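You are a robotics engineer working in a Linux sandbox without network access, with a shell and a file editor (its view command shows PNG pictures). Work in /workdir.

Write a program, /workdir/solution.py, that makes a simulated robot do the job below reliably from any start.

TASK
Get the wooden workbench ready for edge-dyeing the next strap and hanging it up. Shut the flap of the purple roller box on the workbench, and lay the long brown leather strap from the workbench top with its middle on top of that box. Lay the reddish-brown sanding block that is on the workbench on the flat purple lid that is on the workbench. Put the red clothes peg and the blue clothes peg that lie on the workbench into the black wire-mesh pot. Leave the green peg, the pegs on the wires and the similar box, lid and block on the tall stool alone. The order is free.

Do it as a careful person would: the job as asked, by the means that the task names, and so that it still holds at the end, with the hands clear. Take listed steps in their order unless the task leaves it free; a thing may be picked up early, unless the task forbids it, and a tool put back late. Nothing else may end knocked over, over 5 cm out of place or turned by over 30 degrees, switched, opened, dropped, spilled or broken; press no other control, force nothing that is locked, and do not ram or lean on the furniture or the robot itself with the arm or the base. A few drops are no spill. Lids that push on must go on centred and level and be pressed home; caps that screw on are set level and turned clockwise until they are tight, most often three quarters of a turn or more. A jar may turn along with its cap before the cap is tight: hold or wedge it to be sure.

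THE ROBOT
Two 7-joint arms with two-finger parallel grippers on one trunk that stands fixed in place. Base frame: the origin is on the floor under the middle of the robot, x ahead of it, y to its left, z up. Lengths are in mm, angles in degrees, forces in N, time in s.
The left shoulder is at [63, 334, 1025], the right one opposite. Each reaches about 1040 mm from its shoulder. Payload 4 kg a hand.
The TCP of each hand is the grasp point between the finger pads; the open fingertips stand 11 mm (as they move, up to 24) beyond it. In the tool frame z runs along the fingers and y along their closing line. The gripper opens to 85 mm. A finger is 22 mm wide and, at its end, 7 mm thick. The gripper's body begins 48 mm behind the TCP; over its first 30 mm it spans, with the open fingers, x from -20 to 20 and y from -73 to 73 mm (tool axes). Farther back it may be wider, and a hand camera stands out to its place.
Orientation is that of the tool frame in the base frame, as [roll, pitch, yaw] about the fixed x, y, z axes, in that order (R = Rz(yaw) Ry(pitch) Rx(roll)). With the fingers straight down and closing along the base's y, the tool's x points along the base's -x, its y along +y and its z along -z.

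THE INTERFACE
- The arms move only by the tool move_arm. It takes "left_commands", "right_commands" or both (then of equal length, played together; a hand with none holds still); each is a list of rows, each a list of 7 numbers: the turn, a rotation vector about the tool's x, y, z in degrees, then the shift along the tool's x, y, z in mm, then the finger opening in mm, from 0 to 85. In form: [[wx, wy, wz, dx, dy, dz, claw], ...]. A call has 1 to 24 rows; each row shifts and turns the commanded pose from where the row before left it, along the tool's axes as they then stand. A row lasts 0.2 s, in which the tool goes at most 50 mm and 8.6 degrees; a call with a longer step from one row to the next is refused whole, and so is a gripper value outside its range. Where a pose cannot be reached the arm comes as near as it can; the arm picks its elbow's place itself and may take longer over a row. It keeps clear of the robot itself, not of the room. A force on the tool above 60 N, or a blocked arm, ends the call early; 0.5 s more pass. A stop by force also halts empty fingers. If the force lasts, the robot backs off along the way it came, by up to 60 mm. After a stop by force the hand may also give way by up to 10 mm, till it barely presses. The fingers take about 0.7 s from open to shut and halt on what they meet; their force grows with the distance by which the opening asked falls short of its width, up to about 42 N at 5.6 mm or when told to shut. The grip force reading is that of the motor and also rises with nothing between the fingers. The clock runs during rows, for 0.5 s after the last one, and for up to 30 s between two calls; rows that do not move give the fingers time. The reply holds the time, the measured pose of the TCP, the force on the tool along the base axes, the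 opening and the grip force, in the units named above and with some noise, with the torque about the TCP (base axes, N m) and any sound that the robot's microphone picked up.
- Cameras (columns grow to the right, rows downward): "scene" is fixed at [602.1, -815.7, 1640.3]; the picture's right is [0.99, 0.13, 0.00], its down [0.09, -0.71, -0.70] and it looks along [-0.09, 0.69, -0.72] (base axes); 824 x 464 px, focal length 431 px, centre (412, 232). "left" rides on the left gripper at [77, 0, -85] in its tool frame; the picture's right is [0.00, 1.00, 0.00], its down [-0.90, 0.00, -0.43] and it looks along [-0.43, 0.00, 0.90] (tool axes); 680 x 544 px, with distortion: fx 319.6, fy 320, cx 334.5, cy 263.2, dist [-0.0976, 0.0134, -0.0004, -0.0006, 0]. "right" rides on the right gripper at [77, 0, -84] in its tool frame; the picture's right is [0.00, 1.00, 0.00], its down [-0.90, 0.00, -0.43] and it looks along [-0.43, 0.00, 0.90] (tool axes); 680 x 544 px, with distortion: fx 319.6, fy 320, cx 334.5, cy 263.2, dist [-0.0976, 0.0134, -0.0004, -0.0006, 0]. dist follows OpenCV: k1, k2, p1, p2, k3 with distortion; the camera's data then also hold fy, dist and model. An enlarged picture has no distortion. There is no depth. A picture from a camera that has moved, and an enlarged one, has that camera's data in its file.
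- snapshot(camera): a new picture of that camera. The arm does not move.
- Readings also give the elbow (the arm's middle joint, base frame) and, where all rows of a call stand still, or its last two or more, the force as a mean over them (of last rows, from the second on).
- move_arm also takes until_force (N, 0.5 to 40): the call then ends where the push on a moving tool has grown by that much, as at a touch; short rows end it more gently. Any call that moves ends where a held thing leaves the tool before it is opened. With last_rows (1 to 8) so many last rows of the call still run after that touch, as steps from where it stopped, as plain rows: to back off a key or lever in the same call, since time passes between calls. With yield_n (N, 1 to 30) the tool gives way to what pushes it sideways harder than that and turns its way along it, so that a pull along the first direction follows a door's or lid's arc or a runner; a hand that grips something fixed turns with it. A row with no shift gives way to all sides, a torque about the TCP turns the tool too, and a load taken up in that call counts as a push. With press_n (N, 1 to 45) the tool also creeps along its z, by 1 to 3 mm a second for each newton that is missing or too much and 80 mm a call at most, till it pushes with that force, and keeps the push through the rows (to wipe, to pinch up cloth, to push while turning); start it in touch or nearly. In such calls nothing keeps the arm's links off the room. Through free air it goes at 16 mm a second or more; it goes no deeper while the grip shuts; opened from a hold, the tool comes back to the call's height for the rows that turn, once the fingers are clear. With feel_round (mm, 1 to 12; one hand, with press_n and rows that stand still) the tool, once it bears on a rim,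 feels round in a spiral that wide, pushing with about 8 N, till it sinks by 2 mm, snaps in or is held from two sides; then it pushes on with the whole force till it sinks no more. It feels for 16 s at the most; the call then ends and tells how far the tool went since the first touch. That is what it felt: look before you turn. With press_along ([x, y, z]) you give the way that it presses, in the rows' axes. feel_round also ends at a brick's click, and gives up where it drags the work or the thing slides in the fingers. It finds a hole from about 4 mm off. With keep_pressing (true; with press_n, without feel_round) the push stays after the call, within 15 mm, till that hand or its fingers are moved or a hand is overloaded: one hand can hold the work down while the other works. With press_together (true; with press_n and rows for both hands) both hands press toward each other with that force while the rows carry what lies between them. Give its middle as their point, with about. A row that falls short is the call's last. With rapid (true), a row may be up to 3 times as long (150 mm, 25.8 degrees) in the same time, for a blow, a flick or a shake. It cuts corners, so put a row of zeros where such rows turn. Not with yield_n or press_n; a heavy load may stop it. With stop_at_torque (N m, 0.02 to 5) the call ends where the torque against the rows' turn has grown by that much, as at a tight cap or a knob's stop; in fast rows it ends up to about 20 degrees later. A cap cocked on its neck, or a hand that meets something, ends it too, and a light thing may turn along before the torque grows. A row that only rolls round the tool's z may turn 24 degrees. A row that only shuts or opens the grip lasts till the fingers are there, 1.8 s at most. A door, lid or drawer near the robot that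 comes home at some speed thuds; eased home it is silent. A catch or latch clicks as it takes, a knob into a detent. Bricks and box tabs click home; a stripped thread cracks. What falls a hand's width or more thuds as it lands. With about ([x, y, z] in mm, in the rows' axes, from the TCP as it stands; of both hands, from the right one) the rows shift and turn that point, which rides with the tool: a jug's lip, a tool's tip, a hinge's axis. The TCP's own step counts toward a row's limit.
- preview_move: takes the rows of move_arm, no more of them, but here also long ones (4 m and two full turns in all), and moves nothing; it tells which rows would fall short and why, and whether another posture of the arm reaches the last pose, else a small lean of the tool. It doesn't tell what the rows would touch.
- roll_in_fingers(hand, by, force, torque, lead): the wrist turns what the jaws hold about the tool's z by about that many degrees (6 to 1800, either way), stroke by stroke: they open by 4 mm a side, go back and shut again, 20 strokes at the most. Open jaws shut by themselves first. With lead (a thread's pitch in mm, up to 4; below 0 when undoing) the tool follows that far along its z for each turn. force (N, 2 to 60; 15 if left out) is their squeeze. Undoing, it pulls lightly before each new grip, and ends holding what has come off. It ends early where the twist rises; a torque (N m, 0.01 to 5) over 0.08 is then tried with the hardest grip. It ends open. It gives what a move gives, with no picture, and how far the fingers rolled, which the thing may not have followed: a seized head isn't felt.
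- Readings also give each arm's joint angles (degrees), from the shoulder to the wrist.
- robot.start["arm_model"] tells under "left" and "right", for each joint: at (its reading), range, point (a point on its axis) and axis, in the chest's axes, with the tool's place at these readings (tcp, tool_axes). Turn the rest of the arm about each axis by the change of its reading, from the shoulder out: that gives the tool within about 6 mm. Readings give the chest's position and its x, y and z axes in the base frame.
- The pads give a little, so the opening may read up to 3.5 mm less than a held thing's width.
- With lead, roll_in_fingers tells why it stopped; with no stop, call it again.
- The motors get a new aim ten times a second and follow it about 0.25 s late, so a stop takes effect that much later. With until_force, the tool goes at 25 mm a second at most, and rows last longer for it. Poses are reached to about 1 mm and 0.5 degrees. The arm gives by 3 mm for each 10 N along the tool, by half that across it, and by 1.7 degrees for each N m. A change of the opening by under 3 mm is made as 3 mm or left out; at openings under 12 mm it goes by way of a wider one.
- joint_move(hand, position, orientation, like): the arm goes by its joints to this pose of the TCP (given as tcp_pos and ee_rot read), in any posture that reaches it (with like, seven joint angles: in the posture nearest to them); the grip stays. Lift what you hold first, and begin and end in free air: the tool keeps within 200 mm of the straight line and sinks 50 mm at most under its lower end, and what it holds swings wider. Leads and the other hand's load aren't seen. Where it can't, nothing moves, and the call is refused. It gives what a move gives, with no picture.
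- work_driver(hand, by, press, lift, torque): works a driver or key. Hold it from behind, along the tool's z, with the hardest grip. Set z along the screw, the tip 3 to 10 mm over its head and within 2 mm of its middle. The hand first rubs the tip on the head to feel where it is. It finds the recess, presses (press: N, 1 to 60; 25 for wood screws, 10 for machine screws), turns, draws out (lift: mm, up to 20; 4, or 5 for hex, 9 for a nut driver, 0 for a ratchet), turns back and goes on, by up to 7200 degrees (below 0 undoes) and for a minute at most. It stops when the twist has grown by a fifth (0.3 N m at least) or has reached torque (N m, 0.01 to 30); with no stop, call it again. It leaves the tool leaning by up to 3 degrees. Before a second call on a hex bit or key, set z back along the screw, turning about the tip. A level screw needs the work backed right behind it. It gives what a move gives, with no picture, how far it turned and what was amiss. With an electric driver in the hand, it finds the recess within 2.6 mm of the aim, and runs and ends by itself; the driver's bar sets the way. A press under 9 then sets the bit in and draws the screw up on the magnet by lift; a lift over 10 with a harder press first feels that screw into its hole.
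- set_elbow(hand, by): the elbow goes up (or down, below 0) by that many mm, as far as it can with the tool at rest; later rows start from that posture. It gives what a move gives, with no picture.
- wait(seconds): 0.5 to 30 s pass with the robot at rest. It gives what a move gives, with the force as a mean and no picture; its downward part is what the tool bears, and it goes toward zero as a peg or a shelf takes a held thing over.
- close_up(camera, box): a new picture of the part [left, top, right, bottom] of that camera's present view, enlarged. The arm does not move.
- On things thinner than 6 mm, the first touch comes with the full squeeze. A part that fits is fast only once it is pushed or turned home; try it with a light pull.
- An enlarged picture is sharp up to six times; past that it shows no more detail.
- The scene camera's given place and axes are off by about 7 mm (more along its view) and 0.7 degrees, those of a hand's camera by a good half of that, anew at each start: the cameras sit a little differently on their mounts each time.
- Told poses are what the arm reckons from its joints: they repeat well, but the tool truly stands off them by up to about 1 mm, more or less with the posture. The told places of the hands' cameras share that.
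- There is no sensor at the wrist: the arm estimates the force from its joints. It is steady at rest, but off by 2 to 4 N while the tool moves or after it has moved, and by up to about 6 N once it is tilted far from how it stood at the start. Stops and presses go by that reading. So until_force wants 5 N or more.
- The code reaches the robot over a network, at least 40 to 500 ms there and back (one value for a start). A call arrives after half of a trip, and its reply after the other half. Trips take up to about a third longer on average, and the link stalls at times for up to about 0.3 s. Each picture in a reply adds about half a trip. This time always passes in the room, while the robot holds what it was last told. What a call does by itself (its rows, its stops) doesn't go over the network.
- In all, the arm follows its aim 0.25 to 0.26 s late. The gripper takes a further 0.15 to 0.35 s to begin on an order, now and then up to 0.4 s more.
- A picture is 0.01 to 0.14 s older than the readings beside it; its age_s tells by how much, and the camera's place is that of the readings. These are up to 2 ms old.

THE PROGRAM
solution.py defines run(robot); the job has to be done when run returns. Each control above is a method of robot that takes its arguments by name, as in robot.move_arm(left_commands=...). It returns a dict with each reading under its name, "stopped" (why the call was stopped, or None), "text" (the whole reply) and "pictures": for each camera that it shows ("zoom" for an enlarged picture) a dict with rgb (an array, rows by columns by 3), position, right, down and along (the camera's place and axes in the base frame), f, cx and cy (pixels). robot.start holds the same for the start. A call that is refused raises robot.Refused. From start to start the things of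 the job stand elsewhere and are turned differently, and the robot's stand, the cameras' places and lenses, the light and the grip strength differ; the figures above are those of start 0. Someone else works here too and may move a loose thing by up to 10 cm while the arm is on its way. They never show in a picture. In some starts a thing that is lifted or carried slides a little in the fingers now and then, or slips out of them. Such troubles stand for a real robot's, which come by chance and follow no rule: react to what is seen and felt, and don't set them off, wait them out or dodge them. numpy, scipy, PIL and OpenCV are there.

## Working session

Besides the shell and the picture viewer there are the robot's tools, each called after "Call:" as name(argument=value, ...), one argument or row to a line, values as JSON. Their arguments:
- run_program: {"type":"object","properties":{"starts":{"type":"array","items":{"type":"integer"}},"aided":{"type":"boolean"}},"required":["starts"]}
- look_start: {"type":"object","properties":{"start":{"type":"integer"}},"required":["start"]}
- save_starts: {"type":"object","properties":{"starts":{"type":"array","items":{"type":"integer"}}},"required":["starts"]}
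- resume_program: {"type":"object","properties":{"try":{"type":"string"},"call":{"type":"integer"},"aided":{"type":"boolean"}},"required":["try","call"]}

Start 0 reads:
time_s: 0.0
left_tcp_pos: [364.6, 93.2, 1165.0]
left_ee_rot: [180.0, 0.0, 180.0]
left_ft_force: [0.0, 0.0, 0.0]
left_wrist_torque: [0.0, 0.0, 0.0]
left_grip_width: 85.1
left_grip_force: 0.0
left_joint angles: [37.8, 10.0, 0.2, 73.5, 0.0, 96.5, 142.4]
left_elbow: [120.8, 289.1, 1439.2]
right_tcp_pos: [323.9, -191.3, 1189.3]
right_ee_rot: [180.0, 0.0, -179.9]
right_ft_force: [0.0, 0.0, 0.0]
right_wrist_torque: [0.0, 0.0, 0.0]
right_grip_width: 85.1
right_grip_force: 0.0
right_joint angles: [26.4, -1.6, -1.1, 81.8, 0.0, 99.7, 152.6]
right_elbow: [51.9, -339.8, 1444.9]
chest position: [0.1, -0.1, 1024.8]
chest axes: [[1.0, 0.0, 0.0], [0.0, 1.0, 0.0], [0.0, 0.0, 1.0]]
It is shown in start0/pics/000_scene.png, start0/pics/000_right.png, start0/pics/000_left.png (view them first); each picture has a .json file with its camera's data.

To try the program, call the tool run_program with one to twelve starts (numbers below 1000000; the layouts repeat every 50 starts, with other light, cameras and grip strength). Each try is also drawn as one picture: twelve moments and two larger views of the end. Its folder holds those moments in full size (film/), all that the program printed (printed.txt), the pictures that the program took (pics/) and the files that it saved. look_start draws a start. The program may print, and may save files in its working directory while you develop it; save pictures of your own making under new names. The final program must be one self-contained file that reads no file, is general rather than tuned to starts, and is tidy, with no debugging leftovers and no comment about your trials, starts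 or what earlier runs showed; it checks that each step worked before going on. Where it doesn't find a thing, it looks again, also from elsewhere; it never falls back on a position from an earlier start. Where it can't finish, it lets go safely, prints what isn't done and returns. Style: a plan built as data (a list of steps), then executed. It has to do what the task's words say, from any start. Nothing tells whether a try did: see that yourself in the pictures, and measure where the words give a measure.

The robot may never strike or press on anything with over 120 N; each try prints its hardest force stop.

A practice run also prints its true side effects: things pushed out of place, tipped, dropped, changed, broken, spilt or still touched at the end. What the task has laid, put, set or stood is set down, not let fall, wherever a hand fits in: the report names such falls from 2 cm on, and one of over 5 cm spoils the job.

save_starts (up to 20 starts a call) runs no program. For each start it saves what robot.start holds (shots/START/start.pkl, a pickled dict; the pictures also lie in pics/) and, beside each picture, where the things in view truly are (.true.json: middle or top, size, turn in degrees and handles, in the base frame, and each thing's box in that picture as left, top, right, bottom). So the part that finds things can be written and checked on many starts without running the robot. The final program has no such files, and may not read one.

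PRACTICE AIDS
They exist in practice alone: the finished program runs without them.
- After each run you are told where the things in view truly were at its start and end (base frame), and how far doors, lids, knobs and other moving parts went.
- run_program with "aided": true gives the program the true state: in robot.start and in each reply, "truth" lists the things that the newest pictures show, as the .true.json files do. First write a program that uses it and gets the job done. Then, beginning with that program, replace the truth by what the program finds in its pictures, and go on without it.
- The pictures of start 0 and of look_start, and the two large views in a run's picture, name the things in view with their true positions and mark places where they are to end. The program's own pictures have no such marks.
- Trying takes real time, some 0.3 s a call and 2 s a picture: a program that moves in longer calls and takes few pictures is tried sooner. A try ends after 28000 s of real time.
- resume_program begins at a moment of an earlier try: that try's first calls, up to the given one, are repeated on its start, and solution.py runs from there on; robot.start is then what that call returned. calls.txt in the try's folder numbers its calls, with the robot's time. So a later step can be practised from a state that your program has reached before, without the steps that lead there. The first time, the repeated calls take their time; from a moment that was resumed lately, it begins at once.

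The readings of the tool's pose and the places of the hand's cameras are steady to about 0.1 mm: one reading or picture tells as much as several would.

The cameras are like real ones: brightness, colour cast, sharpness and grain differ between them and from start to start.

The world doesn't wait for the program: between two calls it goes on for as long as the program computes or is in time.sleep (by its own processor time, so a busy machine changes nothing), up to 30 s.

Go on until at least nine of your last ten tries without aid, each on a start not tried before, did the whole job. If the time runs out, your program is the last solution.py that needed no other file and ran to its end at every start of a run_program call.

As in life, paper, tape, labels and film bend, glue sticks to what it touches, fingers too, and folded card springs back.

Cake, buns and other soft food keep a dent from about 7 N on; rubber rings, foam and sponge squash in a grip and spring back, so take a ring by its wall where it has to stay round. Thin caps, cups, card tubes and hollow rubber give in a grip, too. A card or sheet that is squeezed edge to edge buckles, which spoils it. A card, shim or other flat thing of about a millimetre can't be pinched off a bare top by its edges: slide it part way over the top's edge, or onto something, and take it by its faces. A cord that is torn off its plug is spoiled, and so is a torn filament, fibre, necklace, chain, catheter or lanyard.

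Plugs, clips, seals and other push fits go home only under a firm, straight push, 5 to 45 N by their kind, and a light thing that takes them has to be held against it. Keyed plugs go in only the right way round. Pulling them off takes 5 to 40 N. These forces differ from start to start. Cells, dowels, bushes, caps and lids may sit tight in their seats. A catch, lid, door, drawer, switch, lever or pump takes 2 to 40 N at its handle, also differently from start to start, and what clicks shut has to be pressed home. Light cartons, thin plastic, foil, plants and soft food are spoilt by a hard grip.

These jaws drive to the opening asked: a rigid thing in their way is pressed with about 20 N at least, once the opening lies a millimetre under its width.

```bash
cd /workdir; ls -laR . | head -50; cat start0/pics/*.json; python3 -c "import sys, numpy, scipy, cv2; print(sys.version, numpy.__version__, scipy.__version__, cv2.__version__)"; nproc; free -g
```

```text
.:
total 16
drwxr-xr-x  4 agent agent 4096 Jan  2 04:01 .
drwxr-xr-x 22 root  root  4096 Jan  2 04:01 ..
drwxr-xr-x  2 agent agent 4096 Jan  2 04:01 pics
drwxr-xr-x  3 agent agent 4096 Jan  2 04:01 start0

./pics:
total 8
drwxr-xr-x 2 agent agent 4096 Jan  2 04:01 .
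drwxr-xr-x 4 agent agent 4096 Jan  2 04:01 ..

./start0:
total 12
drwxr-xr-x 3 agent agent 4096 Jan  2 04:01 .
drwxr-xr-x 4 agent agent 4096 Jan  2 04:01 ..
drwxr-xr-x 2 agent agent 4096 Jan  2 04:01 pics

./start0/pics:
total 1576
drwxr-xr-x 2 agent agent   4096 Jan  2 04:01 .
drwxr-xr-x 3 agent agent   4096 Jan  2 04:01 ..
-rw-r--r-- 1 agent agent    273 Jan  1  1970 000_left.json
-rw-r--r-- 1 agent agent 546380 Jan  1  1970 000_left.png
-rw-r--r-- 1 agent agent    271 Jan  1  1970 000_right.json
-rw-r--r-- 1 agent agent 424746 Jan  1  1970 000_right.png
-rw-r--r-- 1 agent agent    195 Jan  1  1970 000_scene.json
-rw-r--r-- 1 agent agent 614691 Jan  1  1970 000_scene.png
{"position": [287.9, 93.5, 1249.5], "right": [0.0005, 1.0, 0.0002], "down": [0.9037, -0.0005, 0.4281], "along": [0.4281, -0.0001, -0.9037], "f": 319.6, "cx": 334.5, "cy": 263.2, "fy": 320.0, "dist": [-0.0976, 0.0134, -0.0004, -0.0006, 0], "model": "radial", "age_s": 0.021}{"position": [247.9, -190.6, 1275.4], "right": [0.0002, 1.0, 0.0001], "down": [0.9036, -0.0003, 0.4285], "along": [0.4285, 0.0, -0.9036], "f": 319.6, "cx": 334.5, "cy": 263.2, "fy": 320.0, "dist": [-0.0976, 0.0134, -0.0004, -0.0006, 0], "model": "radial", "age_s": 0.044}{"position": [602.1, -815.7, 1640.3], "right": [0.9921, 0.1258, 0.0], "down": [0.0899, -0.7094, -0.699], "along": [-0.0879, 0.6935, -0.7151], "f": 430.9, "cx": 412.0, "cy": 232.0, "age_s": 0.073}3.13.15 (main, Aug  5 2026, 12:25:43) [GCC 15.3.0] 2.3.5 1.16.1 4.12.0
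2
               total        used        free      shared  buff/cache   available
Mem:               3           0           3           0           0           3
Swap:              0           0           0
```

View /workdir/start0/pics/000_scene.png

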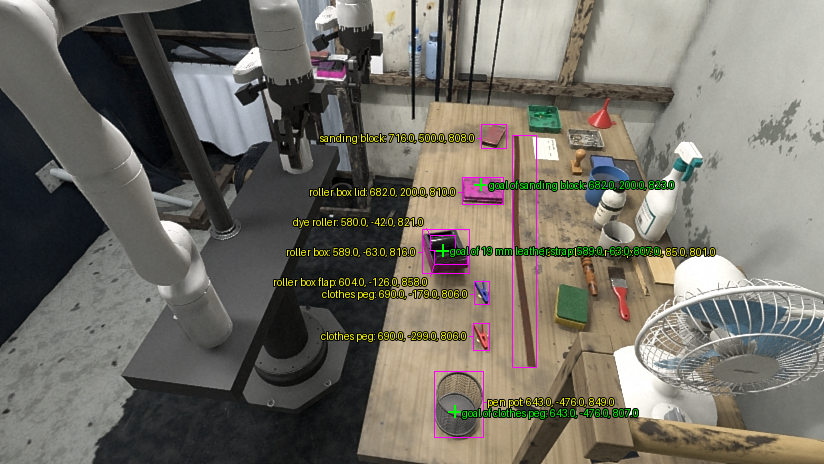

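View /workdir/start0/pics/000_right.png

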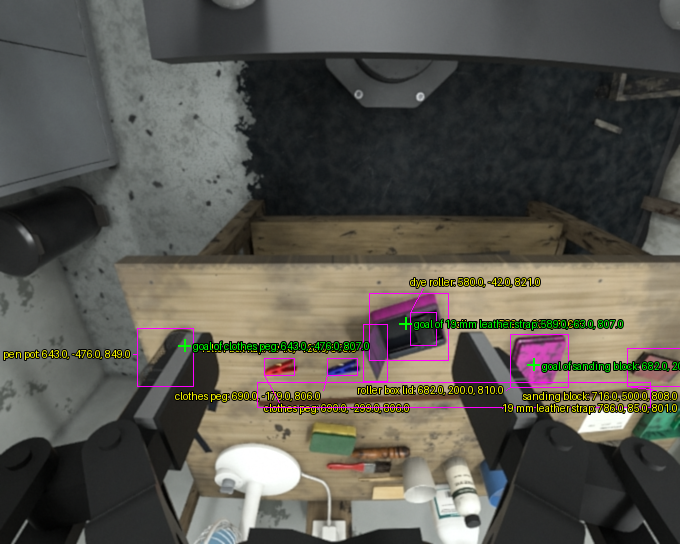

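View /workdir/start0/pics/000_left.png

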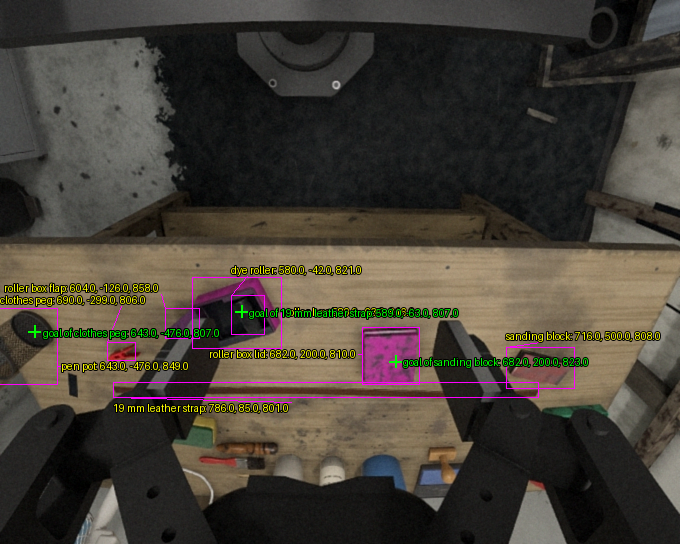

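Call:
save_starts(
  starts=[0,1,2,3,4,5,6,7,8,9,10,11,12,13,14,15,16,17,18,19],
)

```text
shots/0: start.pkl, pics/000_scene.true.json, pics/000_right.true.json, pics/000_left.true.json
shots/1: start.pkl, pics/000_scene.true.json, pics/000_right.true.json, pics/000_left.true.json
shots/2: start.pkl, pics/000_scene.true.json, pics/000_right.true.json, pics/000_left.true.json
shots/3: start.pkl, pics/000_scene.true.json, pics/000_right.true.json, pics/000_left.true.json
shots/4: start.pkl, pics/000_scene.true.json, pics/000_right.true.json, pics/000_left.true.json
shots/5: start.pkl, pics/000_scene.true.json, pics/000_right.true.json, pics/000_left.true.json
shots/6: start.pkl, pics/000_scene.true.json, pics/000_right.true.json, pics/000_left.true.json
shots/7: start.pkl, pics/000_scene.true.json, pics/000_right.true.json, pics/000_left.true.json
shots/8: start.pkl, pics/000_scene.true.json, pics/000_right.true.json, pics/000_left.true.json
shots/9: start.pkl, pics/000_scene.true.json, pics/000_right.true.json, pics/000_left.true.json
shots/10: start.pkl, pics/000_scene.true.json, pics/000_right.true.json, pics/000_left.true.json
shots/11: start.pkl, pics/000_scene.true.json, pics/000_right.true.json, pics/000_left.true.json
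shots/12: start.pkl, pics/000_scene.true.json, pics/000_right.true.json, pics/000_left.true.json
shots/13: start.pkl, pics/000_scene.true.json, pics/000_right.true.json, pics/000_left.true.json
shots/14: start.pkl, pics/000_scene.true.json, pics/000_right.true.json, pics/000_left.true.json
shots/15: start.pkl, pics/000_scene.true.json, pics/000_right.true.json, pics/000_left.true.json
shots/16: start.pkl, pics/000_scene.true.json, pics/000_right.true.json, pics/000_left.true.json
shots/17: start.pkl, pics/000_scene.true.json, pics/000_right.true.json, pics/000_left.true.json
shots/18: start.pkl, pics/000_scene.true.json, pics/000_right.true.json, pics/000_left.true.json
shots/19: start.pkl, pics/000_scene.true.json, pics/000_right.true.json, pics/000_left.true.json
```

Call:
look_start(
  start=1,
)

```text
time_s: 0.0
left_tcp_pos: [301.8, 582.4, 1190.9]
left_ee_rot: [180.0, -0.1, 180.0]
left_ft_force: [0.0, 0.0, 0.0]
left_wrist_torque: [0.0, 0.0, 0.0]
left_grip_width: 85.1
left_grip_force: 0.0
left_joint angles: [-22.4, 5.3, 27.7, 74.8, -2.5, 100.5, -130.4]
left_elbow: [95.9, 351.9, 1443.0]
right_tcp_pos: [437.0, -142.5, 1088.6]
right_ee_rot: [180.0, 0.0, -179.9]
right_ft_force: [0.0, 0.0, 0.0]
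right_wrist_torque: [0.0, 0.0, 0.0]
right_grip_width: 85.1
right_grip_force: 0.0
right_joint angles: [-0.3, 18.8, -38.0, 80.1, 11.5, 85.0, 142.9]
right_elbow: [191.8, -337.0, 1423.9]
chest position: [0.0, 0.0, 1024.9]
chest axes: [[1.0, 0.0, 0.0], [0.0, 1.0, 0.0], [0.0, 0.0, 1.0]]
pictures: runs/002_start1/pics/000_scene.png, runs/002_start1/pics/000_right.png, runs/002_start1/pics/000_left.png
```

```bash
cd /workdir; ls -R shots/0; cat shots/0/pics/000_scene.true.json; python3 -c "
import pickle
s=pickle.load(open('shots/0/start.pkl','rb'))
for k,v in s.items():
    if k=='pictures':
        for c,p in v.items():
            print(c,{a:(b if a!='rgb' else b.shape) for a,b in p.items()})
    else: print(k,':',v)
"
```

```text
shots/0:
pics
start.pkl

shots/0/pics:
000_left.json
000_left.png
000_left.true.json
000_right.json
000_right.png
000_right.true.json
000_scene.json
000_scene.png
000_scene.true.json
{"time_s": 0.0, "things": [{"name": "sanding block", "centre": [716.0, 500.0, 808.0], "size": [115.0, 54.0, 17.0], "yaw": 73.0, "tilt": 0, "foot_top_z": [800.0, 817.0], "box": [481, 124, 506, 148]}, {"name": "roller box lid", "centre": [682.0, 200.0, 810.0], "size": [118.0, 98.0, 20.0], "yaw": -177.0, "tilt": 0, "foot_top_z": [800.0, 820.0], "box": [462, 177, 503, 204]}, {"name": "clothes peg", "centre": [690.0, -179.0, 806.0], "size": [13.0, 27.0, 62.0], "yaw": -44.0, "tilt": 90, "foot_top_z": [800.0, 813.0], "box": [474, 281, 489, 304]}, {"name": "pen pot", "centre": [643.0, -476.0, 849.0], "size": [80.0, 80.0, 98.0], "yaw": 48.0, "tilt": 0, "foot_top_z": [800.0, 898.0], "box": [434, 371, 483, 437]}, {"name": "clothes peg", "centre": [690.0, -299.0, 806.0], "size": [13.0, 27.0, 62.0], "yaw": -45.0, "tilt": 90, "foot_top_z": [800.0, 813.0], "box": [473, 323, 489, 350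]}, {"name": "roller box flap", "centre": [604.0, -126.0, 858.0], "moves": "turns", "axis": [0.94, 0.34, 0.0], "pivot": [607.0, -113.0, 831.0], "now": 115.0, "shut_open": [0.0, 115.0], "box": [434, 251, 467, 264]}, {"name": "19 mm leather strap", "centre": [786.0, 85.0, 801.0], "corners": [[804.0, 525.0, 801.0], [785.0, 525.0, 801.0], [785.0, -355.0, 801.0], [804.0, -355.0, 801.0]], "top_z": 801.0, "own_corners": [[770.0, -71.0, 801.0], [804.0, -355.0, 801.0], [804.0, 525.0, 801.0], [785.0, 525.0, 801.0]], "lies_open": 1.0, "box": [512, 135, 536, 367]}, {"name": "roller box", "centre": [589.0, -63.0, 816.0], "size": [112.0, 92.0, 32.0], "yaw": 110.0, "tilt": 0, "foot_top_z": [800.0, 832.0], "box": [422, 229, 469, 273]}, {"name": "dye roller", "centre": [580.0, -42.0, 821.0], "moves": "turns", "axis": [-0.94, -0.34, 0.0], "pivot": [581.0, -41.0, 821.0], "now": -0.0, "shut_open": [0.0, 360.0], "box": [430, 235, 455, 250]}]}stopped : None
text : time_s: 0.0
left_tcp_pos: [364.6, 93.2, 1165.0]
left_ee_rot: [180.0, 0.0, 180.0]
left_ft_force: [0.0, 0.0, 0.0]
left_wrist_torque: [0.0, 0.0, 0.0]
left_grip_width: 85.1
left_grip_force: 0.0
left_joint angles: [37.8, 10.0, 0.2, 73.5, 0.0, 96.5, 142.4]
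left_elbow: [120.8, 289.1, 1439.2]
right_tcp_pos: [323.9, -191.3, 1189.3]
right_ee_rot: [180.0, 0.0, -179.9]
right_ft_force: [0.0, 0.0, 0.0]
right_wrist_torque: [0.0, 0.0, 0.0]
right_grip_width: 85.1
right_grip_force: 0.0
right_joint angles: [26.4, -1.6, -1.1, 81.8, 0.0, 99.7, 152.6]
right_elbow: [51.9, -339.8, 1444.9]
chest position: [0.1, -0.1, 1024.8]
chest axes: [[1.0, 0.0, 0.0], [0.0, 1.0, 0.0], [0.0, 0.0, 1.0]]
time_s : 0.0
left_tcp_pos : [364.6, 93.2, 1165.0]
left_ee_rot : [180.0, 0.0, 180.0]
left_ft_force : [0.0, 0.0, 0.0]
left_wrist_torque : [0.0, 0.0, 0.0]
left_grip_width : 85.1
left_grip_force : 0.0
left_joint angles : [37.8, 10.0, 0.2, 73.5, 0.0, 96.5, 142.4]
left_elbow : [120.8, 289.1, 1439.2]
right_tcp_pos : [323.9, -191.3, 1189.3]
right_ee_rot : [180.0, 0.0, -179.9]
right_ft_force : [0.0, 0.0, 0.0]
right_wrist_torque : [0.0, 0.0, 0.0]
right_grip_width : 85.1
right_grip_force : 0.0
right_joint angles : [26.4, -1.6, -1.1, 81.8, 0.0, 99.7, 152.6]
right_elbow : [51.9, -339.8, 1444.9]
chest position : [0.1, -0.1, 1024.8]
chest axes : [[1.0, 0.0, 0.0], [0.0, 1.0, 0.0], [0.0, 0.0, 1.0]]
scene {'position': array([ 602.1, -815.7, 1640.3]), 'right': array([0.9921, 0.1258, 0.    ]), 'down': array([ 0.0899, -0.7094, -0.699 ]), 'along': array([-0.0879,  0.6935, -0.7151]), 'f': 430.9, 'cx': 412.0, 'cy': 232.0, 'age_s': 0.073, 'rgb': (464, 824, 3)}
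right {'position': array([ 247.9, -190.6, 1275.4]), 'right': array([2.e-04, 1.e+00, 1.e-04]), 'down': array([ 9.036e-01, -3.000e-04,  4.285e-01]), 'along': array([ 0.4285,  0.    , -0.9036]), 'f': 319.6, 'cx': 334.5, 'cy': 263.2, 'fy': 320.0, 'dist': array([-0.0976,  0.0134, -0.0004, -0.0006,  0.    ]), 'model': 'radial', 'age_s': 0.044, 'rgb': (544, 680, 3)}
left {'position': array([ 287.9,   93.5, 1249.5]), 'right': array([5.e-04, 1.e+00, 2.e-04]), 'down': array([ 9.037e-01, -5.000e-04,  4.281e-01]), 'along': array([ 4.281e-01, -1.000e-04, -9.037e-01]), 'f': 319.6, 'cx': 334.5, 'cy': 263.2, 'fy': 320.0, 'dist': array([-0.0976,  0.0134, -0.0004, -0.0006,  0.    ]), 'model': 'radial', 'age_s': 0.021, 'rgb': (544, 680, 3)}
arm_model : {'left': {'at': [37.82, 10.04, 0.19, 73.49, -0.03, 96.47, 142.36], 'range': [[-175.0, 175.0], [-126.0, 126.0], [-175.0, 175.0], [2.0, 145.0], [-175.0, 175.0], [-117.0, 117.0], [-175.0, 175.0]], 'point': [[60.0, 330.0, -128.4], [63.3, 334.2, 0.0], [96.2, 316.8, 207.2], [121.3, 289.2, 414.3], [281.4, 157.7, 437.8], [364.6, 93.3, 449.7], [364.5, 93.2, 282.3]], 'axis': [[0.0, 0.0, -1.0], [0.6132, 0.7899, 0.0], [0.1378, -0.1069, 0.9847], [0.6106, 0.792, 0.0006], [0.7869, -0.6067, 0.1127], [0.6106, 0.7919, 0.0], [0.0, 0.0001, -1.0]], 'slides': [False, False, False, False, False, False, False], 'tcp': [364.5, 93.2, 140.2], 'tool_axes': [[-1.0, -0.0001, 0.0], [-0.0001, 1.0, 0.0001], [0.0, 0.0001, -1.0]]}, 'right': {'at': [26.36, -1.59, -1.08, 81.81, -0.02, 99.74, 152.62], 'range': [[-175.0, 175.0], [-126.0, 126.0], [-175.0, 175.0], [2.0, 145.0], [-175.0, 175.0], [-117.0, 117.0], [-175.0, 175.0]], 'point': [[60.0, -330.0, -128.4], [62.4, -334.8, 0.0], [60.0, -343.1, 210.3], [51.8, -340.0, 420.6], [231.2, -239.7, 456.0], [323.8, -191.5, 474.0], [323.8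, -191.3, 306.5]], 'axis': [[0.0, 0.0, 1.0], [-0.444, 0.896, 0.0], [0.0248, 0.0123, -0.9996], [-0.4607, 0.8876, -0.0005], [-0.8746, -0.4541, -0.1699], [-0.4607, 0.8875, -0.0002], [-0.0008, -0.0002, 1.0]], 'slides': [False, False, False, False, False, False, False], 'tcp': [323.9, -191.3, 164.5], 'tool_axes': [[-1.0, -0.0009, -0.0008], [-0.0009, 1.0, 0.0002], [0.0008, 0.0002, -1.0]]}}
```

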